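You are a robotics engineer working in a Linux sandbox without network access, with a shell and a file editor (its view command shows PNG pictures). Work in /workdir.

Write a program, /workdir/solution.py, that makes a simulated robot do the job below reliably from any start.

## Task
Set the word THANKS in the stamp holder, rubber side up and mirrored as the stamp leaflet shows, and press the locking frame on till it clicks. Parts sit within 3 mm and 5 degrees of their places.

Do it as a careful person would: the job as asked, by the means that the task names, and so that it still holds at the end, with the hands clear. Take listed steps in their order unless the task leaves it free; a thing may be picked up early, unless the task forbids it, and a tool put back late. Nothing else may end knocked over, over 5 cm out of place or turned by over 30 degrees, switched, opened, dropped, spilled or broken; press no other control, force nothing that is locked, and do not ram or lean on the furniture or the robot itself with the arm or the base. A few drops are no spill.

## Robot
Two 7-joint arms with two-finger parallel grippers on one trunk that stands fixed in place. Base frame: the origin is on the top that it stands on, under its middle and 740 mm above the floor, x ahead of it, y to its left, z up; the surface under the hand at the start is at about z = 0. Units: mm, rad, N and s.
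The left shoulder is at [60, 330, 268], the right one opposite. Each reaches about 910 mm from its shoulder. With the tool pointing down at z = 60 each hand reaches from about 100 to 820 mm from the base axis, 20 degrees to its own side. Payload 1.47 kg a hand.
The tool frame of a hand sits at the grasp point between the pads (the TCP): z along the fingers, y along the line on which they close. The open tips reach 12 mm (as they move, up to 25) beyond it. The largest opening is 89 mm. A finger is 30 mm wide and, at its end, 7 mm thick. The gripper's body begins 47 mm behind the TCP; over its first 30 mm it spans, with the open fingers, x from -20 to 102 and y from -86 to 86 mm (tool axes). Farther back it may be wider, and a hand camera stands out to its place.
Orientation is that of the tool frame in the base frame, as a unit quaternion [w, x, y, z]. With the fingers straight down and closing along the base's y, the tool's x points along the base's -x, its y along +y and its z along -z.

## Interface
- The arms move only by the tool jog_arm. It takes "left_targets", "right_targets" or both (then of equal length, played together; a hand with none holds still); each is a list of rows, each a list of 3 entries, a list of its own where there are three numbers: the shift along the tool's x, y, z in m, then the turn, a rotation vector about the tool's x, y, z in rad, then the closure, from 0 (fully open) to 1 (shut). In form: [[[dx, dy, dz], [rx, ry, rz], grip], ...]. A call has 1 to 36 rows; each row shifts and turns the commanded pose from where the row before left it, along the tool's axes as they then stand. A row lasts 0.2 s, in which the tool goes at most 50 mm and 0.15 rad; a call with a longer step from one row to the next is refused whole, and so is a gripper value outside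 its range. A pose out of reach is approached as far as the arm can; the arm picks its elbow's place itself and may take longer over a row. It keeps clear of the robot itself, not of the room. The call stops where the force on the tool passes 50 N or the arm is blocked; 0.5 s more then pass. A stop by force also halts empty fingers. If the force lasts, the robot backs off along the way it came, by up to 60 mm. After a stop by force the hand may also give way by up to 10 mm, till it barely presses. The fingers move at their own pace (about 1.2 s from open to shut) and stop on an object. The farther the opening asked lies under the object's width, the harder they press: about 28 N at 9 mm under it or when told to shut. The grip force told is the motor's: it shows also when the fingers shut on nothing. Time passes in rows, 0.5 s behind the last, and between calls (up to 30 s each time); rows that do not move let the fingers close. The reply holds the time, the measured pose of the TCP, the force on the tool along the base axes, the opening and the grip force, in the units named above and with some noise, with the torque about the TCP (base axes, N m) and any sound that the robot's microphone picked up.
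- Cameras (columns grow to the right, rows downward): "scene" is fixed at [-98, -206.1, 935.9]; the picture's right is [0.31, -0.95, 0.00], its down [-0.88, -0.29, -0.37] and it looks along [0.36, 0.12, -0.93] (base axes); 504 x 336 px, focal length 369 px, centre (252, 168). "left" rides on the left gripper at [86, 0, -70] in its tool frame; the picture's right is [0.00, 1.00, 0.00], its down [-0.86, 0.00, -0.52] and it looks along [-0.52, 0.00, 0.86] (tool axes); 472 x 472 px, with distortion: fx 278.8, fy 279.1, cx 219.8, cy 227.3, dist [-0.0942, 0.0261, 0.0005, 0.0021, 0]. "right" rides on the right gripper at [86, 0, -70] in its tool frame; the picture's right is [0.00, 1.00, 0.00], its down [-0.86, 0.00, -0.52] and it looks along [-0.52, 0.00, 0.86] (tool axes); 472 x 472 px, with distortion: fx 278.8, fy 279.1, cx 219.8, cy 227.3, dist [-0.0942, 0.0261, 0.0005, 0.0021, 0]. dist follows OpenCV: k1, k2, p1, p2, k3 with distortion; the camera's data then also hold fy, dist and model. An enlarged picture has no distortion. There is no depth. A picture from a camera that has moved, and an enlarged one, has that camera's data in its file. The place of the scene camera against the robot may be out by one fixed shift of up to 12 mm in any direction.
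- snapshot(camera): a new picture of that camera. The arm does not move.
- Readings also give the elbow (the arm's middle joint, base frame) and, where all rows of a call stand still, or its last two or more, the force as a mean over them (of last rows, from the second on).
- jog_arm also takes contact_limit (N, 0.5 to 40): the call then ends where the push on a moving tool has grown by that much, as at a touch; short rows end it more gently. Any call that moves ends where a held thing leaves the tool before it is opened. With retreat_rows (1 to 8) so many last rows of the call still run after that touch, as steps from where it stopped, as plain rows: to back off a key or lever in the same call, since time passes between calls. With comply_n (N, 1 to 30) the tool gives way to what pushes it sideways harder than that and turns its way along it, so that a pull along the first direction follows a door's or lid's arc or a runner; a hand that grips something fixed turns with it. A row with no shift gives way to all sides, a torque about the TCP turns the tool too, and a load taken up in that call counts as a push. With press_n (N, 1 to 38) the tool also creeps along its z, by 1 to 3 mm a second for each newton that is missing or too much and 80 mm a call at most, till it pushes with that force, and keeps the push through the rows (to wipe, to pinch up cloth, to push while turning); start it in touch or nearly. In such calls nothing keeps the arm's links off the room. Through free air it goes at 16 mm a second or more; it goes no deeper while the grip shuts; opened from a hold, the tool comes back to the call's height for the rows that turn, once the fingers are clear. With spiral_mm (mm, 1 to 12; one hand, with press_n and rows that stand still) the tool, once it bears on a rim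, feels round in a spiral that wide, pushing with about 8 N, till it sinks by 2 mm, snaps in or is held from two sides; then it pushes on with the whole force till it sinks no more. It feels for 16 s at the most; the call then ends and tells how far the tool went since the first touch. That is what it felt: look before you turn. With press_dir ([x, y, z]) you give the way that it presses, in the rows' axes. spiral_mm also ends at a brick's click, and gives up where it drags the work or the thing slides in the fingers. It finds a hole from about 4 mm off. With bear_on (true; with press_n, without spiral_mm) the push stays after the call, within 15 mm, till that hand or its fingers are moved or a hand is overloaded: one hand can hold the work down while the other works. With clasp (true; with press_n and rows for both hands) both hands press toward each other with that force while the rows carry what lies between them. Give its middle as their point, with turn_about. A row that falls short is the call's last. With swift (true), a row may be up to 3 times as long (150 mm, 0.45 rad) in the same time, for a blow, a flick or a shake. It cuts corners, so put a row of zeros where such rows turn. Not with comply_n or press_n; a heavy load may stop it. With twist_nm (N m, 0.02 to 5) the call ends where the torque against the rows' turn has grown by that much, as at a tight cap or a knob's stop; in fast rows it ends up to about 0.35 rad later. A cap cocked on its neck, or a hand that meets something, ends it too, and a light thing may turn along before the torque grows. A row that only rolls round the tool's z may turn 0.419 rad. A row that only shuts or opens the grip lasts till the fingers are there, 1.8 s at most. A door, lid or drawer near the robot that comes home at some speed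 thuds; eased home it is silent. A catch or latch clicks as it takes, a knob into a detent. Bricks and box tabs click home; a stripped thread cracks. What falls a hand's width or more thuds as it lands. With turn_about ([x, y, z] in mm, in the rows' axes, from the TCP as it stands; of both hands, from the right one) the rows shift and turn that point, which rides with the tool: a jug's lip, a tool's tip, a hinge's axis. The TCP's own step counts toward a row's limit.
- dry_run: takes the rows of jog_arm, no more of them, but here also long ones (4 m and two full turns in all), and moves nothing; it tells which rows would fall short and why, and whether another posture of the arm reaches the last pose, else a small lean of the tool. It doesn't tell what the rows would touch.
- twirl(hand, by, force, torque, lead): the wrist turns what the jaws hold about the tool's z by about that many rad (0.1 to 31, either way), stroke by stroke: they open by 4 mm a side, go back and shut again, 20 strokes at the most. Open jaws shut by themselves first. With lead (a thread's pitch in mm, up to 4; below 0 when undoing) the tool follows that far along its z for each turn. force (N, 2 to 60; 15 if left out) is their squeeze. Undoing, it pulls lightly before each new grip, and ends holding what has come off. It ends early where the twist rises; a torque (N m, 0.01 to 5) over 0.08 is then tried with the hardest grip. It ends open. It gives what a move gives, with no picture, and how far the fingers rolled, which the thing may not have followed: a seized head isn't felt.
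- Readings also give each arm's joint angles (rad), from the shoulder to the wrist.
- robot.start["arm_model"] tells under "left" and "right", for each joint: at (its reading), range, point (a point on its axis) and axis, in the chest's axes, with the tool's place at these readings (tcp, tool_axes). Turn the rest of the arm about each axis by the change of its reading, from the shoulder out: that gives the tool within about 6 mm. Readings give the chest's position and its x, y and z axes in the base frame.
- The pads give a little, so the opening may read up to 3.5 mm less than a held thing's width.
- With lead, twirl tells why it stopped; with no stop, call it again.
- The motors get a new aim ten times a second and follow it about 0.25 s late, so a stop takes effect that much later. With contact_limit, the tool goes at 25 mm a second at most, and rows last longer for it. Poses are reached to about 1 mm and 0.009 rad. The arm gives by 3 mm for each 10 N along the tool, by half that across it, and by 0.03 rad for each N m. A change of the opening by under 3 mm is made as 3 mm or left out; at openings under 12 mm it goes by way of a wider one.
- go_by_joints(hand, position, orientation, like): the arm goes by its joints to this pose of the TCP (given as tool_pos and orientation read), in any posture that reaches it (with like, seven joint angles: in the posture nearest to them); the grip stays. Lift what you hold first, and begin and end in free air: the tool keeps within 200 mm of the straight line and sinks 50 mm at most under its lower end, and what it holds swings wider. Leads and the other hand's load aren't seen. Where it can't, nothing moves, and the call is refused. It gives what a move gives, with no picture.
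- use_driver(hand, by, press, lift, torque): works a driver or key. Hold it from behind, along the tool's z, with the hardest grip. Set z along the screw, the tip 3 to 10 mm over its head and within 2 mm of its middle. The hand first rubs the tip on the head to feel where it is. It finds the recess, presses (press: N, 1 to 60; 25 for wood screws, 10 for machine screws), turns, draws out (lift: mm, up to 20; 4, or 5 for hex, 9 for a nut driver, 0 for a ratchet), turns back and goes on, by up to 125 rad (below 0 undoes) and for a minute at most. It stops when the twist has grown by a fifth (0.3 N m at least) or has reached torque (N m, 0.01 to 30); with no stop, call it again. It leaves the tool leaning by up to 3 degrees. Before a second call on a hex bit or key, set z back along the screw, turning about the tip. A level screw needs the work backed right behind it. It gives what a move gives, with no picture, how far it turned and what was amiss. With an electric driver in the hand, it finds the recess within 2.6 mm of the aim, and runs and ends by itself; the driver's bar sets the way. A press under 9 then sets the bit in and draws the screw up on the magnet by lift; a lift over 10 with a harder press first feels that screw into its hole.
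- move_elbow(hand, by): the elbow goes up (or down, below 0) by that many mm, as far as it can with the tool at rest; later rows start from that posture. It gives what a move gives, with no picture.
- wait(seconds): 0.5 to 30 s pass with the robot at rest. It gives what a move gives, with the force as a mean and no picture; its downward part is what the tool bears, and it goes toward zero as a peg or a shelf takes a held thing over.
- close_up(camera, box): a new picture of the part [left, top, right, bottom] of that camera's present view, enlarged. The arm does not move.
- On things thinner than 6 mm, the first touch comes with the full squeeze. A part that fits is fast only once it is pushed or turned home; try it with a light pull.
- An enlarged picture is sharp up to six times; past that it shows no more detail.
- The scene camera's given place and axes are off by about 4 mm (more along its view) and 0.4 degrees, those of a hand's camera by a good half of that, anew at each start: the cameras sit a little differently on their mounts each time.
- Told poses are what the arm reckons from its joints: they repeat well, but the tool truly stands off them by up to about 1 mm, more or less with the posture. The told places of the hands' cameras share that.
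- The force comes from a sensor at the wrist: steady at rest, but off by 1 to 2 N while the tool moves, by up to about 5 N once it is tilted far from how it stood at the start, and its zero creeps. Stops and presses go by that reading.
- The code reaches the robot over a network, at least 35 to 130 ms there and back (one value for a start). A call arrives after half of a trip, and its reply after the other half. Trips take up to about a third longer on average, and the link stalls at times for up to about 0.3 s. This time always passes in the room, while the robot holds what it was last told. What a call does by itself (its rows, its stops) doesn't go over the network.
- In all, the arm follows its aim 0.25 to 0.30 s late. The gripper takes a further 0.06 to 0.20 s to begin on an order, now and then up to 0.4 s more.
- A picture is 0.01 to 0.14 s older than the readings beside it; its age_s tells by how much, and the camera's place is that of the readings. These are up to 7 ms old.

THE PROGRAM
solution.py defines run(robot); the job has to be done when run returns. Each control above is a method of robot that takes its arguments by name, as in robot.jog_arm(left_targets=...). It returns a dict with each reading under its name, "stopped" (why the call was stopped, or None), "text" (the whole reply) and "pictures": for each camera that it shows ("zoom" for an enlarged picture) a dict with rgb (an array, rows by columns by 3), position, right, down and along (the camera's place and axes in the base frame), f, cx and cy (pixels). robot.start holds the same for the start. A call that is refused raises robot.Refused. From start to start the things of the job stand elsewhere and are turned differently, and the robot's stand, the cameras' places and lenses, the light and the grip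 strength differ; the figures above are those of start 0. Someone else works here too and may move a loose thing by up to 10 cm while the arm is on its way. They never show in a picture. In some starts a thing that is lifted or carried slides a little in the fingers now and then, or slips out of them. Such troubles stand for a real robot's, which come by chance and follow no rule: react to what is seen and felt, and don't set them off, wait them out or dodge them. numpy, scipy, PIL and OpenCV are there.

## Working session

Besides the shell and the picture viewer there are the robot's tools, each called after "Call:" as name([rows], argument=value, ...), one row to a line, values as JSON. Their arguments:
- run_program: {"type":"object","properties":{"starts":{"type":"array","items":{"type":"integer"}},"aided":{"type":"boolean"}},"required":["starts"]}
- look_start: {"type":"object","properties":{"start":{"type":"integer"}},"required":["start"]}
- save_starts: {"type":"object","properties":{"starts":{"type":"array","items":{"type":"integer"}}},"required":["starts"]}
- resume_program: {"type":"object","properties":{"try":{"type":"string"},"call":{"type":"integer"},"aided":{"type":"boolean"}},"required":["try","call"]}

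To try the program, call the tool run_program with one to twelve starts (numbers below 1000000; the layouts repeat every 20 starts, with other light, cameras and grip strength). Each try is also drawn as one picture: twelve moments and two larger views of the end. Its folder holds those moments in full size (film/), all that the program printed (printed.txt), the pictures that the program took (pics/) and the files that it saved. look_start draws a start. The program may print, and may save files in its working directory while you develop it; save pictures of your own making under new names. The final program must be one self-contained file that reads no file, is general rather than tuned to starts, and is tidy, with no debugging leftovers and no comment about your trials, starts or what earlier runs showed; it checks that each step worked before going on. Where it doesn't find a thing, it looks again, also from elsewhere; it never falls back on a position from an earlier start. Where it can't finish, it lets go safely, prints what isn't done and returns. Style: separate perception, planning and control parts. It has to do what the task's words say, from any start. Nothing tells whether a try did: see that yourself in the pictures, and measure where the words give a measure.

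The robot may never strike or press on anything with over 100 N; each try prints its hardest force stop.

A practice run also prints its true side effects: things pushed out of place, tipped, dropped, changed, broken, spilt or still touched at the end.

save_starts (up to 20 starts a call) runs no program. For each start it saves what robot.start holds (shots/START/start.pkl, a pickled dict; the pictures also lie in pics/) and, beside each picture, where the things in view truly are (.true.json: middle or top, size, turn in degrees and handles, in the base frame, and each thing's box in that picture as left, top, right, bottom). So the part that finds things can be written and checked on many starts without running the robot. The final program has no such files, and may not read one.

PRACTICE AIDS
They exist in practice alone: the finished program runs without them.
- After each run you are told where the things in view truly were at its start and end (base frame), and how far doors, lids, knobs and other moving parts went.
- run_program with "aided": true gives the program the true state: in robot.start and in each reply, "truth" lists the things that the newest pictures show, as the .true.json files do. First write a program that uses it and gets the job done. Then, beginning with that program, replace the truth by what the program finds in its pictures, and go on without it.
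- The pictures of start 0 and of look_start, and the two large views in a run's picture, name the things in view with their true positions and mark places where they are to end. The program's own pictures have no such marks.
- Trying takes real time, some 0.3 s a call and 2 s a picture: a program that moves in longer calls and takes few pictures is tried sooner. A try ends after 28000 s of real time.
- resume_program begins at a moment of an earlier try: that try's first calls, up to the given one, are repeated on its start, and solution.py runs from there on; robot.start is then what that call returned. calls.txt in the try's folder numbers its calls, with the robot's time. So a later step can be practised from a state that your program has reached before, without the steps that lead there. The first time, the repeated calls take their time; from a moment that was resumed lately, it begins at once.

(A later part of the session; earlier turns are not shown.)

```bash
cd /workdir/dev; cat src/p6_control.py src/p7_job.py src/p9_dev.py
```

```text
# ======================================================================================
# Control
# ======================================================================================

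class Mishap(Exception):
    """A step did not work out; the job takes stock and tries again."""


class Link:
    """The robot, with its latest readings."""

    def __init__(self, robot):
        self.robot = robot
        self.readings = dict(robot.start)

    def call(self, control, **arguments):
        try:
            reply = getattr(self.robot, control)(**arguments)
        except self.robot.Refused as refusal:
            raise Mishap(f'{control} was refused: {refusal}') from refusal
        self.readings.update(reply)
        return reply


class Arm:
    """One arm with its gripper."""

    ROWS_PER_CALL = 36

    def __init__(self, link, side):
        self.link, self.side = link, side
        self.closure = 0.0

    def reading(self, name):
        return self.link.readings[f'{self.side}_{name}']

    @property
    def tool(self):
        w, x, y, z = self.reading('orientation')
        return pose(Rotation.from_quat((x, y, z, w)).as_matrix(), self.reading('tool_pos'))

    @property
    def opening(self):
        return self.reading('opening')

    @property
    def joints(self):
        return np.array(self.reading('joint angles'))

    def rows(self, poses):
        """Rows that lead through poses; each makes up for the rounding of the one before."""
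        at, rows = self.tool, []
        for target in poses:
            step = inverse(at) @ target
            shift, spin = np.round(step[:3, 3], 1), np.round(turn_vector(step), 4)
            at = at @ pose(turn(spin), shift)
            rows.append([(shift / 1000).tolist(), spin.tolist(), self.closure])
        return rows

    def jog(self, rows, **options):
        reply = self.link.call('jog_arm', **{f'{self.side}_targets': rows}, **options)
        note('  jog', self.side[0], len(rows), options, self.tool[:3, 3], 'F', self.reading('ft_force'), 'op', self.opening, reply['stopped'], extras(reply))  # DEV
        return reply

    def follow(self, poses, **options):
        """Go through poses; returns why the arm stopped on the way, or None."""
        rows = self.rows(poses)
        for first in range(0, len(rows), self.ROWS_PER_CALL):
            if stopped := self.jog(rows[first:first + self.ROWS_PER_CALL], **options)['stopped']:
                return stopped
        return None

    def move(self, target, step=ROW_SHIFT, **options):
        return self.follow(line(self.tool, target, step), **options)

    def rise(self, height):
        return self.move(shifted(self.tool, Z * height), 25)

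    def reaches(self, poses):
        stride = int(np.ceil(len(poses) / self.ROWS_PER_CALL))
        rows = self.rows(poses[::-stride][::-1])
        text = self.link.call('dry_run', **{f'{self.side}_targets': rows})['text']
        if 'fall short' in text: note('  dry', text[:260])  # DEV
        return 'fall short' not in text

    def set_opening(self, opening):
        self.closure = round(float(np.clip(1 - opening / WIDEST, 0, 1)), 3)
        self.jog(self.rows([self.tool]))

    def rest(self):
        self.link.call('wait', seconds=0.5)


class Camera:
    """A hand's camera, with the corrections found for its mount and its colours."""

    SMALLEST_BOX = 72

    def __init__(self, arm, picture):
        self.arm = arm
        self.mount = inverse(arm.tool) @ View(picture).told
        self.focus = np.array([picture['f'], picture.get('fy', picture['f'])])
        self.centre = np.array([picture['cx'], picture['cy']])
        self.distortion = np.array(picture.get('dist', np.zeros(5)), float)
        self.size = picture['rgb'].shape[0]
        self.mount_fix, self.balance = None, np.ones(3)

    def tool_for(self, position, along, right):
        """The tool's pose with the camera at a position, looking along a direction."""
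        along = unit(np.asarray(along, float))
        down = unit(np.cross(along, right))
        return pose(np.stack([np.cross(down, along), down, along], 1), position) @ inverse(self.mount)

    def tool_facing(self, point, axes, height):
        """The tool's pose with these axes from which a point shows clear of the fingers, so far below the camera."""
        ray = axes @ self.mount[:3, :3] @ (0, -0.25, 1)
        return pose(axes, point + ray * height / ray[2] - axes @ self.mount[:3, 3])

    def look(self, point=None, half=0.0):
        """A view of all that the camera sees, or enlarged to so many mm around a point."""
        box = [0, 0, self.size, self.size]
        if point is not None:
            local = apply(inverse(self.arm.tool @ self.mount), point)
            flat = np.clip(local[:2] / max(local[2], 1.0), -1.2, 1.2)
            radius = flat @ flat
            middle = self.centre + self.focus * flat * (1 + self.distortion[0] * radius + self.distortion[1] * radius ** 2)
            reach = int(np.clip(half * self.focus[0] / max(local[2], 1.0), self.SMALLEST_BOX / 2, self.size / 2))
            middle = np.clip(middle.astype(int), reach, self.size - reach)
            box = [*(middle - reach).tolist(), *(middle + reach).tolist()]
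        picture = self.arm.link.call('close_up', camera=self.arm.side, box=box)['pictures']['zoom']
        fingers = [finger.placed(self.arm.tool, 0.8) for finger in finger_boxes(self.arm.opening)]
        return View(picture, np.eye(4) if self.mount_fix is None else self.mount_fix, self.balance, fingers)


# ======================================================================================
# The job
# ======================================================================================

class Hand:
    """An arm, its camera and what it holds."""

    def __init__(self, link, side):
        self.side = side
        self.arm = Arm(link, side)
        self.camera = Camera(self.arm, link.readings['pictures'][side])
        chest = pose(np.transpose(link.readings['chest axes']), link.readings['chest position'])
        self.model = ArmModel(link.readings['arm_model'][side], chest, self.camera.mount)
        self.outward = np.sign(self.model.shoulder[1])
        self.parked = False
        self.holding = self.part_in_tool = None

    @property
    def shape(self):
        return FRAME if self.holding is FRAME else PEG

    @property
    def part(self):
        return self.arm.tool @ self.part_in_tool

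    def tool_for(self, part):
        return part @ inverse(self.part_in_tool)

    def load(self):
        """Points on what the hand holds, in the tool's frame."""
        boxes = [] if self.holding is None else self.shape.solids(self.part_in_tool)
        return np.vstack([np.zeros((0, 3))] + [box.skin(8) for box in boxes])


class Job:
    VIEWPOINTS = [((240, -70, 480), (375, -10, 0)), ((250, -220, 460), (375, -130, 0)),
                  ((230, 60, 400), (340, 140, 0)), ((340, -330, 400), (400, -280, 0)), ((330, 170, 300), (380, 300, 0))]
    HOVER = 55.0
    ATTEMPTS = 12

    def __init__(self, robot):
        link = Link(robot)
        self.hands = {side: Hand(link, side) for side in (WORKER, HELPER)}
        self.worker = self.hands[WORKER]
        self.scene = Scene()
        self.planner = Planner(self.scene, {side: hand.model for side, hand in self.hands.items()})
        self.locked = False

    # ---- Moving about

    def park(self, hand):
        if not hand.parked:
            hand.parked = self.go(hand, pose(tool_axes(-hand.outward * 90 * DEG), (270, hand.outward * 500, 330)))

    def go(self, hand, goal, then=()):
        """Go through the air to a pose from which further ones are in reach; False if there is no such way."""
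        arm = hand.arm
        routes = self.planner.routes(hand.side, arm.tool, arm.joints, goal, arm.opening, hand.load())
        route = next((route for route in itertools.islice(routes, 3) if arm.reaches(route + list(then))), None)
        if route is None:
            note('no route', hand.side, goal[:3, 3])  # DEV
            return False
        hand.parked = False
        if stopped := arm.follow(route):
            raise Mishap(f'the {hand.side} arm was stopped on its way: {stopped}')
        if np.greater(gap(arm.tool, goal), (15, 0.1)).any():
            raise Mishap(f'the {hand.side} arm did not get where it was sent')
        return True

    def bring_in(self, hand):
        """Make room for a hand, and get its camera ready."""
        for other in self.hands.values():
            if other is not hand:
                self.park(other)
        if hand.camera.mount_fix is None and self.scene.holder is not None:
            self.calibrate(hand)

    # ---- Looking

    def viewpoints(self):
        """Take the working hand from one viewpoint over the table to the next."""
        self.bring_in(self.worker)
        self.worker.arm.set_opening(WIDEST)
        for position, point in self.VIEWPOINTS:
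            if self.go(self.worker, self.worker.camera.tool_for(position, np.subtract(point, position), Y)):
                self.worker.arm.rest()
                yield self.worker.camera

    def survey(self):
        """Look for all that has no known pose."""
        scene = self.scene
        for camera in self.viewpoints():
            self.find_furniture(camera)
            if scene.holder is None or scene.leaflet is None:
                continue
            if camera.mount_fix is None:
                self.calibrate(self.worker)
                scene.board = scene.leaflet = scene.frame = None
                return self.survey()
            self.find_pegs(camera)
            note('survey', {k: middle_of(v).round() for k, v in scene.loose.items()}, scene.holder[:3, 3])  # DEV
            if len(scene.pegs()) == len(WORD) and scene.frame is not None:
                break

    def find_furniture(self, camera):
        scene = self.scene
        view = camera.look()
        if scene.board is None:
            scene.board = find_board(view, (280, 0))
            if scene.board is None:
                return
            camera.balance = camera.balance * white_balance(view, scene.board)
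        if scene.leaflet is None:
            scene.leaflet = find_leaflet(view, scene.board)
        for shape, name in ((HOLDER, 'holder'), (FRAME, 'frame')):
            if getattr(scene, name) is None and (fit := find_bar(view, shape, scene.board[:3, 3], 220)):
                fit = fit_pose([camera.look(fit.pose[:3, 3], 110)], shape, fit.pose, reaches=(3, 2, 1))
                note('found', name, fit.pose[:3, 3], heading(fit.pose[:3, 0]) / DEG, fit.support)  # DEV
                setattr(scene, name, fit.pose if fit.support > 0.45 else None)

    def find_pegs(self, camera):
        scene = self.scene
        tiles = [camera.look((x, y, 0), 135) for x in (130, 370) for y in (-300, -100, 100, 300)]
        for tile in tiles:
            tile.blockers += LEAFLET.solids(scene.leaflet)

        def on_table(points):
            return (points[:, 0] > 0) & (points[:, 0] < 560) & (np.abs(points[:, 1]) < 460)

        for letter in WORD:
            if letter in scene.pegs():
                continue
            spots = [spot for tile in tiles for spot in paint_spots(tile, letter, 22, on_table)]
            tried = []
            for _, point in sorted(spots, key=lambda spot: -spot[0]):
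                if len(tried) < 5 and all(np.linalg.norm(point - other) > 20 for other in tried):
                    tried.append(point)
                    if fit := find_peg(camera.look(point, 48), letter, point, scene):
                        scene.loose[letter] = fit.pose
                        break

    def calibrate(self, hand):
        """Find how a hand's camera truly sits on its mount, by looking at the holder from four sides."""
        scene, camera, views, fits = self.scene, hand.camera, [], []
        hand.arm.set_opening(WIDEST)
        top = apply(scene.holder, (0, 0, HOLDER_HEIGHT))
        ahead = heading(top - hand.model.shoulder)
        for azimuth, tilt in ((125, 31), (40, 0), (-45, 10), (-130, 15)):
            if self.go(hand, camera.tool_facing(top, tool_axes(ahead - hand.outward * azimuth * DEG, tilt * DEG), 200)):
                hand.arm.rest()
                view = camera.look(top, 100)
                view.blockers += scene.blockers([HOLDER, BOARD])
                fit = fit_pose([view], HOLDER, scene.holder, (20, 20, 3, 0.01, 0.01, 0.5), (7, 5, 3, 2, 1.2, 0.8))
                note('calib', fit.pose[:3, 3], fit.support)  # DEV
                if fit.support > 0.5:
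                    views.append(view)
                    fits.append(fit)
        if len(views) < 3:
            raise Mishap(f'the {hand.side} camera did not see the holder from enough sides')
        camera.mount_fix, holder = solve_mount(views, fits)
        note('mount', camera.mount_fix[:3, 3], turn_vector(camera.mount_fix) / DEG, holder[:3, 3])  # DEV
        scene.holder = level_pose(*holder[:2, 3], MAT_TOP, heading(holder[:3, 0]))
        camera.balance = camera.balance * white_balance(camera.look(), scene.board)

    # ---- Taking and setting down

    def hover(self, grasps, part):
        """Bring a hand over the first of some grasps that the arm can reach, and return that grasp."""
        for grasp in itertools.islice(grasps, 10):
            hand, tool = self.hands[grasp.hand], part @ grasp.tool
            self.bring_in(hand)
            above = shifted(tool, Z * self.HOVER)
            if abs(hand.arm.opening - grasp.opening) > 3:
                hand.arm.set_opening(grasp.opening)
            near = np.less(gap(hand.arm.tool, above), (25, 20 * DEG)).all()
            if near and hand.arm.reaches([above, tool]) and not hand.arm.move(above) or self.go(hand, above, then=[tool]):
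                hand.arm.rest()
                return grasp
            self.planner.rule_out(grasp.hand, tool)
        return None

    def take(self, name, grasp, part):
        """Come down on a part from above, grip it and lift it."""
        hand, tool = self.hands[grasp.hand], part @ grasp.tool
        arm = hand.arm
        arm.move(shifted(tool, Z * 35))
        if arm.move(tool, 5, contact_limit=5):
            self.planner.rule_out(grasp.hand, tool)
            raise Mishap('the fingers met something on their way down')
        arm.set_opening(0)
        if abs(arm.opening - grasp.width) > 3.5:
            arm.set_opening(max(grasp.opening, arm.opening + 8))
            raise Mishap(f'the fingers shut to {arm.opening} mm')
        hand.holding, hand.part_in_tool = name, squared(inverse(arm.tool) @ part)
        if name is FRAME:
            self.scene.frame = None
        else:
            del self.scene.loose[name]
        arm.rise(self.HOVER)
        self.check_hold(hand)

    def check_hold(self, hand):
        """See how the held part lies in the fingers now; returns the views taken of it."""
        hand.arm.rest()
        if hand.arm.opening < 12:
            hand.holding = None
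            raise Mishap('the part slipped out of the fingers')
        if hand.holding is FRAME:
            toward_camera = np.sign(hand.part_in_tool[0, 0])
            views = [hand.camera.look(apply(hand.part, (toward_camera * x, 0, FRAME_HEIGHT)), 42) for x in (55, -20)]
        else:
            views = [hand.camera.look(middle_of(hand.part), 30)]
        tool = hand.arm.tool
        fit = find_held(views, hand.shape, tool, hand.part_in_tool, self.scene.blockers([BOARD]))
        for view in views: snap(view, [(hand.shape, fit.pose if fit else hand.part)], self.scene.blockers([BOARD]))  # DEV
        if fit is None:
            raise Mishap('the held part does not lie in the fingers as it should')
        change = inverse(tool) @ fit.pose @ inverse(hand.part_in_tool)  # DEV
        note('held', apply(inverse(tool), fit.pose[:3, 3]) - hand.part_in_tool[:3, 3], turn_vector(change) / DEG, round(fit.support, 2), fit.spread[:3])  # DEV
        hand.part_in_tool = inverse(tool) @ fit.pose
        return views

    def let_go(self, hand):
        hand.arm.set_opening(hand.arm.opening + 10)
        hand.holding = None
        hand.arm.rise(self.HOVER)

    def set_down(self, hand, upright):
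        """Put the held peg down on a free place."""
        letter, arm = hand.holding, hand.arm
        grasp = Grasp(hand.side, inverse(hand.part_in_tool), arm.opening, arm.opening + 10)
        for place in itertools.islice(self.planner.places(letter, grasp, upright), 12):
            tool = hand.tool_for(place)
            if self.go(hand, shifted(tool, Z * 40), then=[tool]):
                break
            self.planner.rule_out(hand.side, tool)
        else:
            raise Mishap('no free place is in reach')
        note('set down', letter, upright, place[:3, 3])  # DEV
        self.check_hold(hand)
        tool = hand.tool_for(place)
        arm.move(shifted(tool, Z * 8), 16)
        arm.move(shifted(tool, -Z * 3), 2, contact_limit=4)
        self.let_go(hand)
        self.scene.loose[letter] = place

    # ---- The steps

    def peg_grasps(self, letter):
        """Kinds of grasp for a loose peg, from those that finish it to those that only get it further."""
        peg = self.scene.loose[letter]
        yield 'insert', self.planner.grasps_for_pocket(letter, peg)
        yield 'stand', self.planner.grasps_for_moving(letter, peg, upright=True)
        yield 'lay', self.planner.grasps_for_moving(letter, peg, upright=False)

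    def take_peg(self, letter):
        """Pick a letter's peg up after a close look; returns the hand and what the grasp is good for."""
        scene = self.scene
        for _ in range(4):
            peg = scene.loose[letter]
            purpose, grasp = next(((purpose, grasp) for purpose, grasps in self.peg_grasps(letter)
                                   if (grasp := self.hover(grasps, peg))), (None, None))
            if grasp is None:
                raise Mishap(f'no grasp was found for the {letter}')
            hand = self.hands[grasp.hand]
            fit = find_peg(hand.camera.look(middle_of(peg), 40), letter, middle_of(peg), scene)
            if fit is None:
                raise Mishap(f'the {letter} is no longer where it was')
            seen = min((fit.pose, fit.pose @ HALF_TURN), key=lambda at: gap(at, peg)[1]
                       ) if letter in SAME_UPSIDE_DOWN or not stands(fit.pose) else fit.pose
            scene.loose[letter] = seen
            note('hover', letter, purpose, grasp.hand, 'tip', apply(grasp.tool, (0, 0, 25)), 'tool z', (seen @ grasp.tool)[:3, 2], seen[:3, 3], gap(seen, peg), round(fit.support, 2))  # DEV
            if np.less(gap(seen, peg), (6, 12 * DEG)).all() and np.isfinite(self.planner.hand_cost(
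                    hand.side, seen @ grasp.tool, grasp.opening, self.planner.relief([letter]))):
                self.take(letter, grasp, seen)
                return hand, purpose
        raise Mishap(f'the {letter} could not be pinned down')

    def look_at_holder(self, hand, reaches=(1.5, 0.8, 0.5)):
        """Measure the held part and the holder in the same pictures."""
        scene = self.scene
        views = self.check_hold(hand)
        blockers = hand.shape.solids(hand.part, 0.7)
        if hand.holding is FRAME:
            shape = ROW
        else:
            shape, blockers = HOLDER, blockers + scene.blockers([HOLDER, BOARD])
            views.append(hand.camera.look(apply(scene.holder, (0, 0, HOLDER_HEIGHT)), 100))
        fit = fit_pose(views, shape, scene.holder, (20, 20, 1, 0.003, 0.003, 0.5), reaches, blockers=blockers)
        for view in views[:1 + (shape is ROW)]: snap(view, [(shape, fit.pose)], blockers)  # DEV
        note('holder', fit.pose[:3, 3], turn_vector(fit.pose) / DEG, round(fit.support, 2), fit.spread)  # DEV
        if fit.support < 0.45:
            raise Mishap('the holder is no longer where it was')
        scene.holder = fit.pose

    def line_up(self, hand, goal):
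        """Bring the held part to a pose as finely as the joints allow: they move in small jumps, so go on till it fits."""
        arm = hand.arm
        corners = hand.shape.boxes[0].corners() * (1, 1, 0)
        for tries in range(14):
            miss = apply(inverse(goal) @ hand.part, corners) - corners
            lateral = np.abs(miss[:, :2]).max()
            if lateral < 0.17 + 0.015 * tries and np.abs(miss[:, 2]).max() < 0.9:
                break
            target = blend(arm.tool, hand.tool_for(goal), 0.65 if lateral < 1 else 1.0)
            lift = max(1.5, target[2, 3] - arm.tool[2, 3])
            top = shifted(target, Z * (arm.tool[2, 3] + lift - target[2, 3]))
            stopped = arm.follow([shifted(arm.tool, Z * lift)] + line(shifted(arm.tool, Z * lift), top) + [target])
            if stopped:
                raise Mishap(f'the part was stopped while it was lined up: {stopped}')
            arm.rest()
        note('lined up', tries, miss.mean(0), lateral)  # DEV

    def insert(self, hand):
        letter, arm, scene = hand.holding, hand.arm, self.scene

        def seated():
            return self.planner.seated_pose(letter, inverse(hand.part_in_tool))

        def over_rim(height):
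            return shifted(seated(), Z * (POCKET_DEPTH + height))

        if not self.go(hand, hand.tool_for(over_rim(32)), then=[hand.tool_for(seated())]):
            raise Mishap('the pocket is out of reach')
        self.look_at_holder(hand, (5, 3, 2, 1.2, 0.7, 0.5))
        note('room', self.planner.room_in_row(letter, inverse(hand.part_in_tool)), self.planner.foot_seen(inverse(hand.part_in_tool)))  # DEV
        arm.move(hand.tool_for(over_rim(28)))
        arm.move(hand.tool_for(over_rim(3)), 5, contact_limit=4)
        self.look_at_holder(hand)
        for attempt in range(8):
            self.line_up(hand, over_rim(1.6))
            arm.move(shifted(arm.tool, -Z * (POCKET_DEPTH + 4)), 2, contact_limit=3.5)
            off = apply(inverse(seated()), hand.part[:3, 3])
            note('PLUNGE', letter, attempt, off)  # DEV
            if off[2] < 2:
                self.let_go(hand)
                scene.seated.add(letter)
                return
            self.look_at_holder(hand)
            note('ONRIM', apply(inverse(seated()), hand.part[:3, 3]), turn_vector(inverse(seated()) @ hand.part) / DEG)  # DEV
        raise Mishap(f'the {letter} did not go into its pocket')

    def fit_frame(self):
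        scene, hand = self.scene, self.worker
        arm = hand.arm
        grasp = self.hover(self.planner.grasps_for_frame(scene.frame), scene.frame)
        fit = fit_pose([hand.camera.look(scene.frame[:3, 3], 110)], FRAME, scene.frame, reaches=(4, 2.5, 1.5, 0.8))
        note('frame', fit.pose[:3, 3], fit.support)  # DEV
        self.take(FRAME, grasp, fit.pose)

        def seated():
            at = scene.holder @ FRAME_SEAT
            return at if hand.part_in_tool[0, 0] < 0 else at @ HALF_TURN

        def over_pegs(height):
            return shifted(seated(), Z * (PEG_BODY_TOP - POCKET_DEPTH + height))

        self.go(hand, hand.tool_for(over_pegs(20)))
        arm.move(hand.tool_for(over_pegs(6)), 4, contact_limit=4)
        self.look_at_holder(hand, (2.5, 1.5, 0.8, 0.5))
        for attempt in range(8):
            self.line_up(hand, over_pegs(4))
            arm.move(shifted(arm.tool, -Z * 28), 2, contact_limit=4)
            off = apply(inverse(seated()), hand.part[:3, 3])
            note('PLUNGE frame', attempt, off)  # DEV
            self.look_at_holder(hand)
            note('ONRIM', apply(inverse(seated()), hand.part[:3, 3]), turn_vector(inverse(seated()) @ hand.part) / DEG)  # DEV
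            if off[2] < 15:
                break
        for force in (8, 12, 16, 20):
            arm.move(shifted(arm.tool, -Z * 10), 1, contact_limit=force)
            note('PRESS', force, apply(inverse(seated()), hand.part[:3, 3]))  # DEV
        self.check_hold(hand)
        self.let_go(hand)
        hand.camera.look()

    def set_letter(self, letter):
        if letter not in self.scene.loose:
            raise Mishap(f'the {letter} was not found')
        hand, purpose = self.take_peg(letter)
        if purpose == 'insert':
            self.insert(hand)
        else:
            self.set_down(hand, upright=purpose == 'stand')

    def recover(self):
        """Empty the hands, and look for the loose things anew."""
        for hand in self.hands.values():
            if hand.holding is not None and hand.arm.opening < 12:
                hand.holding = None
            if hand.arm.tool[2, 3] < CARRY_HEIGHT:
                hand.arm.rise(CARRY_HEIGHT - hand.arm.tool[2, 3])
            if hand.holding is not None:
                self.set_down(hand, upright=stands(hand.part))
        self.scene.loose.clear()
        self.scene.holder = self.scene.frame = None
        self.survey()

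    def do(self):
        mishaps, unsure = 0, True
        while not self.locked and mishaps < 5:
            try:
                if unsure:
                    self.recover()
                    unsure = False
                letter = next((letter for letter in WORD if letter not in self.scene.seated), None)
                if letter:
                    self.set_letter(letter)
                else:
                    self.fit_frame()
                    return
            except Mishap as mishap:
                note('MISHAP', mishap)  # DEV
                print(mishap)  # DEV
                mishaps, unsure = mishaps + 1, True


def run(robot):
    Job(robot).do()
_log = None  # DEV
def note(*a):  # DEV
    global _log  # DEV
    if _log is None: _log = open('log.txt', 'w'); np.set_printoptions(precision=2, suppress=True, linewidth=250)  # DEV
    _log.write(' '.join(('%.2f' % x if isinstance(x, float) else str(np.array(x)) if isinstance(x, tuple) else str(x)) for x in a) + '\n'); _log.flush()  # DEV
def extras(r):  # DEV
    return ' / '.join(l for l in r['text'].split('\n') if l and not l.startswith(('left_', 'right_', 'chest', 'clock', 'right joints', 'left joints')))[:300]  # DEV
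_snaps = 0  # DEV
def snap(view, things, blockers=()):  # DEV
    global _snaps  # DEV
    im = np.clip(view.rgb, 0, 255).astype('u1')[:, :, ::-1].copy()  # DEV
    for shape, at in things:  # DEV
        w = apply(at, shape.edges_seen(apply(inverse(at), view.eye))[0]); w = w[view.shows(w, blockers=blockers)]  # DEV
        for q in view.project(w): cv2.circle(im, (int(q[0] * 16), int(q[1] * 16)), 14, (255, 255, 0), -1, cv2.LINE_AA, 4)  # DEV
    cv2.imwrite('snap%03d.jpg' % _snaps, im); note('  snap', _snaps); _snaps += 1  # DEV
```

```bash
cd /workdir/dev; cat src/p2_fit.py src/p3_find.py src/p4_scene.py
```

```text
# ======================================================================================
# Perception
# ======================================================================================

class View:
    """An undistorted picture with the pose of its camera."""

    def __init__(self, picture, mount_fix=np.eye(4), balance=np.ones(3), blockers=()):
        axes = np.stack([picture['right'], picture['down'], picture['along']], 1)
        self.told = pose(Rotation.from_matrix(axes).as_matrix(), picture['position'])
        self.pose = self.told @ mount_fix
        self.f = float(picture['f'])
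        self.centre = np.array([picture['cx'], picture['cy']], float) - 0.5
        self.rgb = np.asarray(picture['rgb'], np.float32) * np.float32(balance)
        self.smooth = cv2.GaussianBlur(self.rgb, (0, 0), 1.1)
        self.size = np.array(self.rgb.shape[1::-1])
        self.blockers = list(blockers)

    @property
    def eye(self):
        return self.pose[:3, 3]

    def project(self, points):
        local = apply(inverse(self.pose), points)
        return self.centre + self.f * local[..., :2] / np.maximum(local[..., 2:], 1e-3)

    def scale(self, point):
        """Pixels per mm at a point."""
        return self.f / max(apply(inverse(self.pose), point)[2], 1.0)

    def rays(self, pixels):
        flat = (np.asarray(pixels, float) - self.centre) / self.f
        return np.concatenate([flat, np.ones_like(flat[..., :1])], -1) @ self.pose[:3, :3].T

    def on_level(self, pixels, z):
        rays = self.rays(pixels)
        return self.eye + rays * (z - self.eye[2]) / np.minimum(rays[..., 2:], -1e-3)

    def flattened(self, image, frame, reach, step):
        """An image of this view redrawn on a frame's xy plane, so many steps to each side of its origin."""
        corners = np.array([(0, 0), (2, 0), (2, 2), (0, 2)]) * reach
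        pixels = self.project(apply(frame, np.c_[(corners - reach) * step, np.zeros(4)]))
        warp = cv2.getPerspectiveTransform(np.float32(pixels), np.float32(corners))
        return cv2.warpPerspective(image, warp, tuple((2 * reach + 1).tolist()), borderMode=cv2.BORDER_REPLICATE)

    def shows(self, points, margin=3, blockers=()):
        pixels = self.project(points)
        seen = ((pixels >= margin) & (pixels <= self.size - 1 - margin)).all(-1)
        for box in [*self.blockers, *blockers]:
            seen &= ~box.hides(points, self.eye)
        return seen


def sample(image, pixels):
    """Values of an image at an array of positions with two leading axes."""
    pixels = np.asarray(pixels, np.float32)
    return cv2.remap(image, pixels[..., 0], pixels[..., 1], cv2.INTER_LINEAR, borderMode=cv2.BORDER_REPLICATE)


@dataclass
class Matches:
    """Edge points of a shape, and the edges of a picture that they were matched with."""
    points: np.ndarray
    normals: np.ndarray
    targets: np.ndarray
    strength: np.ndarray

    def misses(self, view, at):
        return np.einsum('ij,ij->i', view.project(apply(at, self.points)) - self.targets, self.normals)


def match_edges(view, shape, at, reach, blockers=()):
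    """For each visible edge point, the best edge of the picture within a reach (mm) across it."""
    edges = shape.edges_seen(apply(inverse(at), view.eye))
    seen = view.shows(apply(at, edges[0]), blockers=blockers)
    points, directions, outward = (part[seen] for part in edges)
    if len(points) < 4:
        return Matches(points[:0], np.zeros((0, 2)), np.zeros((0, 2)), np.zeros(0))
    pixels = view.project(apply(at, points))
    along = unit(view.project(apply(at, points + 0.2 * directions)) - pixels)
    normals = along[:, ::-1] * (1, -1)
    away = view.project(apply(at, points + 0.2 * outward)) - pixels
    normals *= np.where(np.einsum('ij,ij->i', normals, away) < 0, -1, 1)[:, None]
    span = max(2.0, reach * view.scale(apply(at, points.mean(0))))
    steps = np.arange(-int(span) - 3, int(span) + 4)
    across = pixels[:, None] + steps[None, :, None] * normals[:, None]
    profile = sum(sample(view.smooth, across + side * along[:, None]) for side in (-2, 0, 2)) / 3
    change = (profile[:, 2:] - profile[:, :-2]) / 2
    slope = np.linalg.norm(change, axis=-1)
    if shape.light_top:
        slope *= np.where(change[..., 0] > 0, 0.2, 1)
    before, here, after = slope[:, :-2], slope[:, 1:-1], slope[:, 2:]
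    steps = steps[2:-2]
    rating = np.where((here >= before) & (here > after), here, 0) * np.exp(-0.5 * (steps / (0.7 * span)) ** 2)
    rows, best = np.arange(len(points)), rating.argmax(1)
    a, b, c = before[rows, best], here[rows, best], after[rows, best]
    offset = steps[best] + np.clip(0.5 * (a - c) / np.minimum(a - 2 * b + c, -1e-6), -0.5, 0.5)
    strength = np.where(rating[rows, best] > 0, b, 0)
    return Matches(points, normals, pixels + offset[:, None] * normals, strength)


@dataclass
class Fit:
    """A fitted pose, the share of the visible edge that the pictures confirm, and the fit's looseness."""
    pose: np.ndarray
    support: float
    count: int
    spread: np.ndarray = field(default_factory=lambda: np.full(6, np.inf))


ON_LEVEL = (20, 20, 0.01, 1e-4, 1e-4, 0.5)
EDGE_FAINT, EDGE_CLEAR = 1.5, 5.0


def edge_weight(strength):
    return np.clip((strength - EDGE_FAINT) / (EDGE_CLEAR - EDGE_FAINT), 0, 1)


def fit_pose(views, shape, start, freedom=ON_LEVEL, reaches=(2.5, 1.5, 0.8, 0.5), axes=np.eye(3), blockers=(),
             expected=None):
    """Move a shape till its edges lie on those of the views.

    freedom tells how far it may shift along and turn about the given axes from the expected pose.
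    """
    middle = shape.table[:, :3].mean(0)
    expected = start if expected is None else expected
    stiffness = np.diag(1 / np.square(freedom))
    at, spread = start.copy(), np.full(6, np.inf)
    for reach in reaches:
        found = [(view, match_edges(view, shape, at, reach, blockers)) for view in views]
        found = [(view, m) for view, m in found if len(m.points)]
        if not found:
            return Fit(start, 0.0, 0)
        for _ in range(4):
            pivot = apply(at, middle)
            drift = np.r_[axes.T @ (pivot - apply(expected, middle)),
                          axes.T @ turn_vector(at[:3, :3] @ expected[:3, :3].T)]
            normal, pull = stiffness.copy(), -stiffness @ drift
            for view, m in found:
                world = apply(at, m.points)
                local = apply(inverse(view.pose), world)
                lens = np.c_[m.normals, -np.einsum('ij,ij->i', m.normals, local[:, :2]) / local[:, 2]]
                slope = (lens * view.f / local[:, 2:]) @ view.pose[:3, :3].T
                jacobian = np.c_[slope @ axes, np.cross(world - pivot, slope) @ axes]
                miss = m.misses(view, at)
                tolerance = max(0.6, 0.25 * reach * view.scale(pivot))
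                weight = edge_weight(m.strength) / (1 + (miss / tolerance) ** 2) ** 2 / (2 * tolerance) ** 2
                normal += jacobian.T @ (jacobian * weight[:, None])
                pull -= jacobian.T @ (miss * weight)
            step = np.linalg.solve(normal, pull)
            at = pose(turn(axes @ step[3:]), pivot + axes @ step[:3]) @ pose(at=-pivot) @ at
        spread = np.sqrt(np.diag(np.linalg.inv(normal)))
    agree = np.concatenate([edge_weight(m.strength) * (np.abs(m.misses(view, at)) < max(1.0, 0.2 * view.scale(pivot)))
                            for view, m in found])
    return Fit(at, float(agree.mean()), len(agree), spread)


def solve_mount(views, fits):
    """The error of a hand camera's told pose, and the holder's pose, from views of it from several sides."""
    found = [match_edges(view, HOLDER, fit.pose, 0.6) for view, fit in zip(views, fits)]
    mean = np.mean([fit.pose[:3, 3] for fit in fits], axis=0)
    yaw = heading(fits[0].pose[:3, 0])
    prior = np.r_[[4.0] * 3, [0.006] * 3, 1e3, 1e3, 1.0, 1.0, np.tile([0.3] * 3 + [0.0015] * 3, len(views))]

    def unpack(v):
        return pose(turn(v[3:6]), v[:3]), level_pose(mean[0] + v[6], mean[1] + v[7], MAT_TOP + v[8], yaw + v[9])

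    def residuals(v):
        fix, holder = unpack(v)
        parts = [v / prior]
        for view, m, slack in zip(views, found, v[10:].reshape(-1, 6)):
            seen_at = view.pose @ inverse(view.told @ fix) @ holder @ pose(turn(slack[3:]), slack[:3])
            parts.append(np.arcsinh(m.misses(view, seen_at) / 0.5) * edge_weight(m.strength) * 0.3)
        return np.concatenate(parts)

    return unpack(least_squares(residuals, np.zeros(len(prior)), x_scale=np.minimum(prior, 1)).x)


def tones(rgb):
    """Lightness and two colour differences, in which a colour cast is a mere offset."""
    red, green, blue = np.moveaxis(np.log(np.asarray(rgb, np.float32) + 6), -1, 0)
    return np.stack([0.15 * (red + green + blue), red - green, (red + green - 2 * blue) * 0.577], -1)


class Pattern:
    """What something flat looks like from above, drawn in its own frame."""

    def __init__(self, half, step, colour):
        self.step = step
        self.half = np.round(np.divide(half, step)).astype(int)
        self.fine = np.full((*(8 * (2 * self.half[::-1] + 1)), 3), colour, np.uint8)

    def spot(self, point):
        return tuple(np.round(8 * (np.divide(point, self.step) + self.half + 0.5) - 0.5).astype(int).tolist())

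    def patch(self, half, colour, middle=(0, 0)):
        cv2.rectangle(self.fine, self.spot(np.subtract(middle, half)), self.spot(np.add(middle, half)), colour, -1)
        return self

    def strokes(self, lines, width, colour):
        for line in lines:
            cv2.polylines(self.fine, [np.array([self.spot(p) for p in line])], False, colour, round(8 * width / self.step))
        return self

    def search(self, view, centre, radius, yaws, look=tones):
        """The best match for each yaw on the level of the centre, as (score, pose), the best first."""
        drawn = look(cv2.GaussianBlur(cv2.resize(self.fine, None, fx=1 / 8, fy=1 / 8, interpolation=cv2.INTER_AREA),
                                      (0, 0), 0.6))
        image = look(cv2.GaussianBlur(view.rgb, (0, 0), max(0.5, 0.5 * self.step * view.scale(centre))))
        margin = int(radius / self.step)
        reach = self.half + margin
        results = []
        for yaw in yaws:
            frame = level_pose(*centre, yaw)
            scores = cv2.matchTemplate(view.flattened(image, frame, reach, self.step), drawn, cv2.TM_CCOEFF_NORMED)
            _, score, _, spot = cv2.minMaxLoc(np.nan_to_num(scores))
            results.append((score, frame @ pose(at=(*((np.array(spot) - margin) * self.step), 0))))
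        return sorted(results, key=lambda result: -result[0])


def make_patterns():
    mat_half = (BOARD_HALF[0] - RAIL_WIDTH, BOARD_HALF[1])
    holder = Pattern(np.add(HOLDER_HALF, 9), 2, MAT_COLOUR).patch(HOLDER_HALF, WOOD_COLOUR)
    for index in range(len(WORD)):
        holder.patch(POCKET_HALF, POCKET_COLOUR, (pocket_x(index), 0))
    patterns = {
        BOARD: Pattern(np.add(mat_half, 16), 4, TABLE_COLOUR).patch(mat_half, MAT_COLOUR),
        HOLDER: holder,
        FRAME: Pattern(np.add(FRAME_HALF, 9), 2, MAT_COLOUR).patch(FRAME_HALF, PAPER_COLOUR)
        .patch(FRAME_WINDOW, MAT_COLOUR),
        LEAFLET: Pattern((LEAFLET_HALF_WIDTH + 30, 18), 3, TABLE_COLOUR)
        .patch((LEAFLET_HALF_WIDTH, 20), PAPER_COLOUR, (0, 20)),
    }
    for letter, lines in STROKES.items():
        patterns[letter] = (Pattern(PEG_BODY, 0.5, (100,) * 3).patch(PEG_PAD, PAPER_COLOUR)
                            .strokes(lines, STROKE_WIDTH, (55,) * 3))
    return patterns


PATTERNS = make_patterns()


def find_board(view, centre):
    """The board's pose, with its y pointing away from the robot."""
    score, at = PATTERNS[BOARD].search(view, (*centre, MAT_TOP), 260, np.arange(-126, -53, 3) * DEG)[0]
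    if score < 0.3:
        return None
    return fit_pose([view], BOARD, shifted(at, -Z * MAT_TOP), reaches=(8, 5, 3)).pose


def white_balance(view, board):
    """The gains that give the mat its own colour."""
    grid = np.stack(np.meshgrid(np.arange(-190, 191, 8), np.arange(-100, 101, 8), [MAT_TOP]), -1).reshape(-1, 3)
    points = apply(board, grid)
    return MAT_COLOUR / np.median(sample(view.smooth, view.project(points[view.shows(points)])[None])[0], axis=0)


def find_leaflet(view, board):
    yaws = heading(board[:3, 0]) + np.arange(-20, 21) * DEG
    centre = apply(board, (0, BOARD_HALF[1] + 90, 0))
    matches = PATTERNS[LEAFLET].search(view, centre, 190, yaws, look=lambda rgb: tones(rgb)[..., 1:] @ np.float32([-1, 1]))
    return matches[0][1] if matches[0][0] > 0.4 else None


def find_bar(view, shape, centre, radius):
    """The holder's or the frame's pose on the mat, from a view of the whole of it."""
    height = HOLDER_HEIGHT if shape is HOLDER else FRAME_HEIGHT
    score, at = PATTERNS[shape].search(view, (*centre[:2], MAT_TOP + height), radius, np.arange(-180, 0, 4) * DEG)[0]
    return fit_pose([view], shape, shifted(at, -Z * height), reaches=(5, 3, 2, 1.2)) if score > 0.45 else None


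def paint_map(view, letter, slack=1.0):
    """How much each pixel looks like the paint of a letter's peg, from 0 to 1."""
    hue, leeway, pale, full = PAINTS[letter]
    _, a, b = np.moveaxis(tones(view.smooth), -1, 0)
    off = np.abs(wrap(np.arctan2(b, a) - hue * DEG)) / (slack * leeway * DEG)
    bright = np.clip((view.smooth.max(-1) - 20) / 15, 0, 1)
    return np.clip(3 - 3 * off, 0, 1) * np.clip((np.hypot(a, b) - pale) / (full - pale), 0, 1) * bright


def paint_spots(view, letter, level, allowed, count=3):
    """Places on a level where a view shows a peg's paint, as (amount, point), the likeliest first."""
    size = 9 * view.scale(view.on_level(view.size / 2, level))
    amount = cv2.GaussianBlur(paint_map(view, letter).astype(np.float32), (0, 0), size)
    peaks = np.argwhere((amount >= cv2.dilate(amount, np.ones((int(2 * size) | 1,) * 2))) & (amount > 0.015))
    points = view.on_level(peaks[:, ::-1], level)
    keep = view.shows(points, 0) & allowed(points)
    return sorted(zip(amount[tuple(peaks.T)][keep], points[keep]), key=lambda spot: -spot[0])[:count]


def outline_map(view, at, shrink):
    """The painted part of a peg as a view would show it, in a picture shrunk by a factor."""
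    image = np.zeros(view.size[::-1] // shrink, np.uint8)
    foot, body, pad = PEG.solids(at)
    shows_pad = apply(inverse(at), view.eye)[2] > PEG_PAD_TOP
    for box, value in [(foot, 1), (body, 1)] + [(pad, 0)] * int(shows_pad):
        corners = np.round(16 * ((view.project(box.corners()) + 0.5) / shrink - 0.5)).astype(np.int32)
        cv2.fillConvexPoly(image, cv2.convexHull(corners), value, shift=4)
    return image


def resting(axes, point, level):
    """A peg turned in a given way that rests on a level, with its middle over a point."""
    at = pose(axes, np.r_[point[:2], 0] - axes @ PEG_MIDDLE)
    return shifted(at, Z * (level - lowest_of(at)))


def lowest_of(peg):
    return apply(peg, PEG_CORNERS)[:, 2].min()


def middle_of(peg):
    return apply(peg, PEG_MIDDLE)


def stands(peg):
    return peg[2, 2] > np.cos(12 * DEG)


UPRIGHT, ON_SIDE, ON_HEAD = np.eye(3), turn(Y * np.pi / 2), turn(X * np.pi)
ON_SHOULDER = turn(X * (np.pi / 2 + np.arctan((PEG_FOOT[1] - PEG_BODY[1]) / (PEG_BODY_TOP - PEG_SHOULDER))))


def grey(rgb):
    return np.float32(rgb).min(-1)


def standing_guesses(view, letter, near, levels):
    """Poses of a standing peg whose letter matches the view, as (score, pose)."""
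    yaws = np.arange(0, 180 if letter in SAME_UPSIDE_DOWN else 360, 8) * DEG
    guesses = []
    for level in levels:
        centre = view.on_level(view.project(near + Z * 10), level + PEG_PAD_TOP + 0.7)
        score, at = PATTERNS[letter].search(view, centre, 26, yaws, look=grey)[0]
        guesses.append((score, shifted(at, -Z * (PEG_PAD_TOP + 0.7))))
    return guesses


def paint_blob(view, letter, near, shrink):
    """The pixels of a peg near a point: those more like its paint than like anything around it."""
    def small(image):
        return cv2.resize(image, tuple(view.size // shrink), interpolation=cv2.INTER_AREA)

    paint, colour = small(paint_map(view, letter)), tones(small(view.smooth))[..., 1:]
    pixels = np.stack(np.meshgrid(*(np.arange(n) for n in view.size // shrink)), -1) * shrink
    offset = (pixels - view.project(near)) / view.scale(near)
    away, sector = np.linalg.norm(offset, axis=-1), np.round(np.arctan2(offset[..., 1], offset[..., 0]) * 1.5)
    seed, rim = (paint > 0.5) & (away < 28), (paint < 0.1) & (away > 28) & (away < 42)
    if seed.sum() < 20 or not rim.any():
        return None
    around = [np.median(colour[rim & (sector == k)], axis=0) for k in np.unique(sector[rim])]
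    unlike_around = np.linalg.norm(colour[..., None, :] - around, axis=-1).min(-1)
    alike = np.linalg.norm(colour - np.median(colour[seed], axis=0), axis=-1) < 1.3 * unlike_around
    alike |= small(paint_map(view, letter, slack=2.2)) > 0.8
    labels = cv2.connectedComponents(cv2.morphologyEx(np.uint8(alike), cv2.MORPH_OPEN, np.ones((3, 3))))[1]
    votes = np.bincount(labels[seed], minlength=2)[1:]
    return labels == 1 + votes.argmax() if votes.any() else None


def fallen_guesses(view, letter, near, levels):
    """Poses of a fallen peg whose outline matches the paint in the view, as (score, pose)."""
    shrink = max(1, int(view.scale(near) / 1.5))
    blob = paint_blob(view, letter, near, shrink)
    if blob is None:
        return []

    def centre_of(mask):
        return (np.argwhere(mask).mean(0)[::-1] + 0.5) * shrink - 0.5 if mask.any() else view.centre

    guesses = []
    for level, rest in itertools.product(levels, (ON_SIDE, ON_SHOULDER, ON_HEAD)):
        middle = view.on_level(centre_of(blob), middle_of(resting(rest, near, level))[2])
        options = []
        for yaw in np.arange(0, 360, 10) * DEG:
            at = resting(turn(Z * yaw) @ rest, middle, level)
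            at = shifted(at, middle - view.on_level(centre_of(outline_map(view, at, shrink)), middle[2]))
            outline = outline_map(view, at, shrink) > 0
            options.append(((outline & blob).sum() / (outline | blob).sum(), yaw, at))
        options.sort(key=lambda option: -option[0])
        reverse = next(option for option in options if abs(wrap(option[1] - options[0][1])) > 60 * DEG)
        guesses += [(option[0], option[2]) for option in (options[0], reverse)]
    return guesses


def find_peg(view, letter, near, scene):
    """The best fit of a letter's peg, standing or fallen, near a point; None if there is none."""
    levels = scene.levels_near(near)
    blockers = scene.blockers(without=[letter])
    standing = [guess for guess in standing_guesses(view, letter, near, levels) if guess[0] > 0.6]
    fallen = [] if standing else [guess for guess in fallen_guesses(view, letter, near, levels) if guess[0] > 0.5]
    best, best_rating = None, 0.0
    for score, at in standing + fallen:
        fit = fit_pose([view], PEG, at, reaches=(1.5, 0.8, 0.5) if standing else (3, 2, 1.2, 0.6), blockers=blockers)
        rating = fit.support + score - 0.02 * min(scene.misfit(fit.pose), 15)
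        if fit.support > 0.35 and rating > best_rating:
            best, best_rating = fit, rating
    return best


def find_held(views, shape, tool, part_in_tool, blockers=()):
    """The fit of a part between the fingers, which may have slid along them or swung about their line."""
    def slid(along_x, along_z, swing):
        return tool @ pose(turn(Y * swing), (along_x, 0, 20 + along_z)) @ pose(at=(0, 0, -20)) @ part_in_tool

    def promise(at):
        matches = match_edges(views[0], shape, at, 0.8, blockers)
        return np.minimum(matches.strength, 2 * EDGE_CLEAR).sum() / (len(matches.points) + 20)

    def fitted(at, reaches):
        return fit_pose(views, shape, at, (3, 0.7, 3, 0.01, 0.1, 0.01), reaches, tool[:3, :3], blockers)

    best = fitted(slid(0, 0, 0), (0.8, 0.5, 0.3))
    if best.support < 0.88:
        slides = itertools.product(np.arange(-6, 7, 1.5), np.arange(-3, 10, 1.5), (0, -0.1, 0.1, -0.25, 0.25, -0.45, 0.45))
        for at in sorted((slid(*slide) for slide in slides), key=promise, reverse=True)[:12]:
            fit = fitted(at, (1.2, 0.8, 0.5, 0.3, 0.3))
            if fit.support > best.support + 0.03:
                best = fit
    return best if best.support > 0.45 else None


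class Scene:
    """What is known of the things on the table. A thing without a pose has to be looked for."""

    def __init__(self):
        self.board = self.leaflet = self.holder = self.frame = None
        self.loose = {}
        self.seated = set()

    def pegs(self):
        seated = {letter: self.holder @ seat(letter) for letter in self.seated if self.holder is not None}
        return {**self.loose, **seated}

    def parts(self, without=()):
        """Shapes and poses of the known things; those left out are named by their letter or their shape."""
        named = [(shape, shape, at) for shape, at in
                 ((BOARD, self.board), (LEAFLET, self.leaflet), (HOLDER, self.holder), (FRAME, self.frame))]
        named += [(letter, PEG, at) for letter, at in self.pegs().items()]
        return [(shape, at) for name, shape, at in named if at is not None and name not in without]

    def solids(self, without=()):
        return [box for shape, at in self.parts(without) for box in shape.solids(at)]

    def blockers(self, without=()):
        """Boxes that hide edges from a camera, but not those of a thing that stands on them."""
        return [box for shape, at in self.parts([*without, LEAFLET])
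                for box in shape.solids(at, 1.0 if shape is PEG else -0.5)]

    def levels_under(self, points):
        """The height of what lies under each point."""
        levels = np.zeros(len(points))
        for box in self.solids(without=[*WORD, LEAFLET]):
            inside = box.distance(np.c_[points[:, :2], np.full(len(points), box.pose[2, 3])]) < 0
            levels[inside] = np.maximum(levels[inside], box.pose[2, 3] + box.half[2])
        return levels

    def levels_near(self, point):
        """The heights on which a peg seen at about this point may rest."""
        around = point + 10 * np.array([(x, y, 0) for x in range(-2, 3) for y in range(-2, 3)])
        return sorted(set(np.round(self.levels_under(around))))

    def misfit(self, peg):
        """How far a peg's pose is from resting on what lies under it."""
        return abs(lowest_of(peg) - self.levels_under(middle_of(peg)[None])[0])
```

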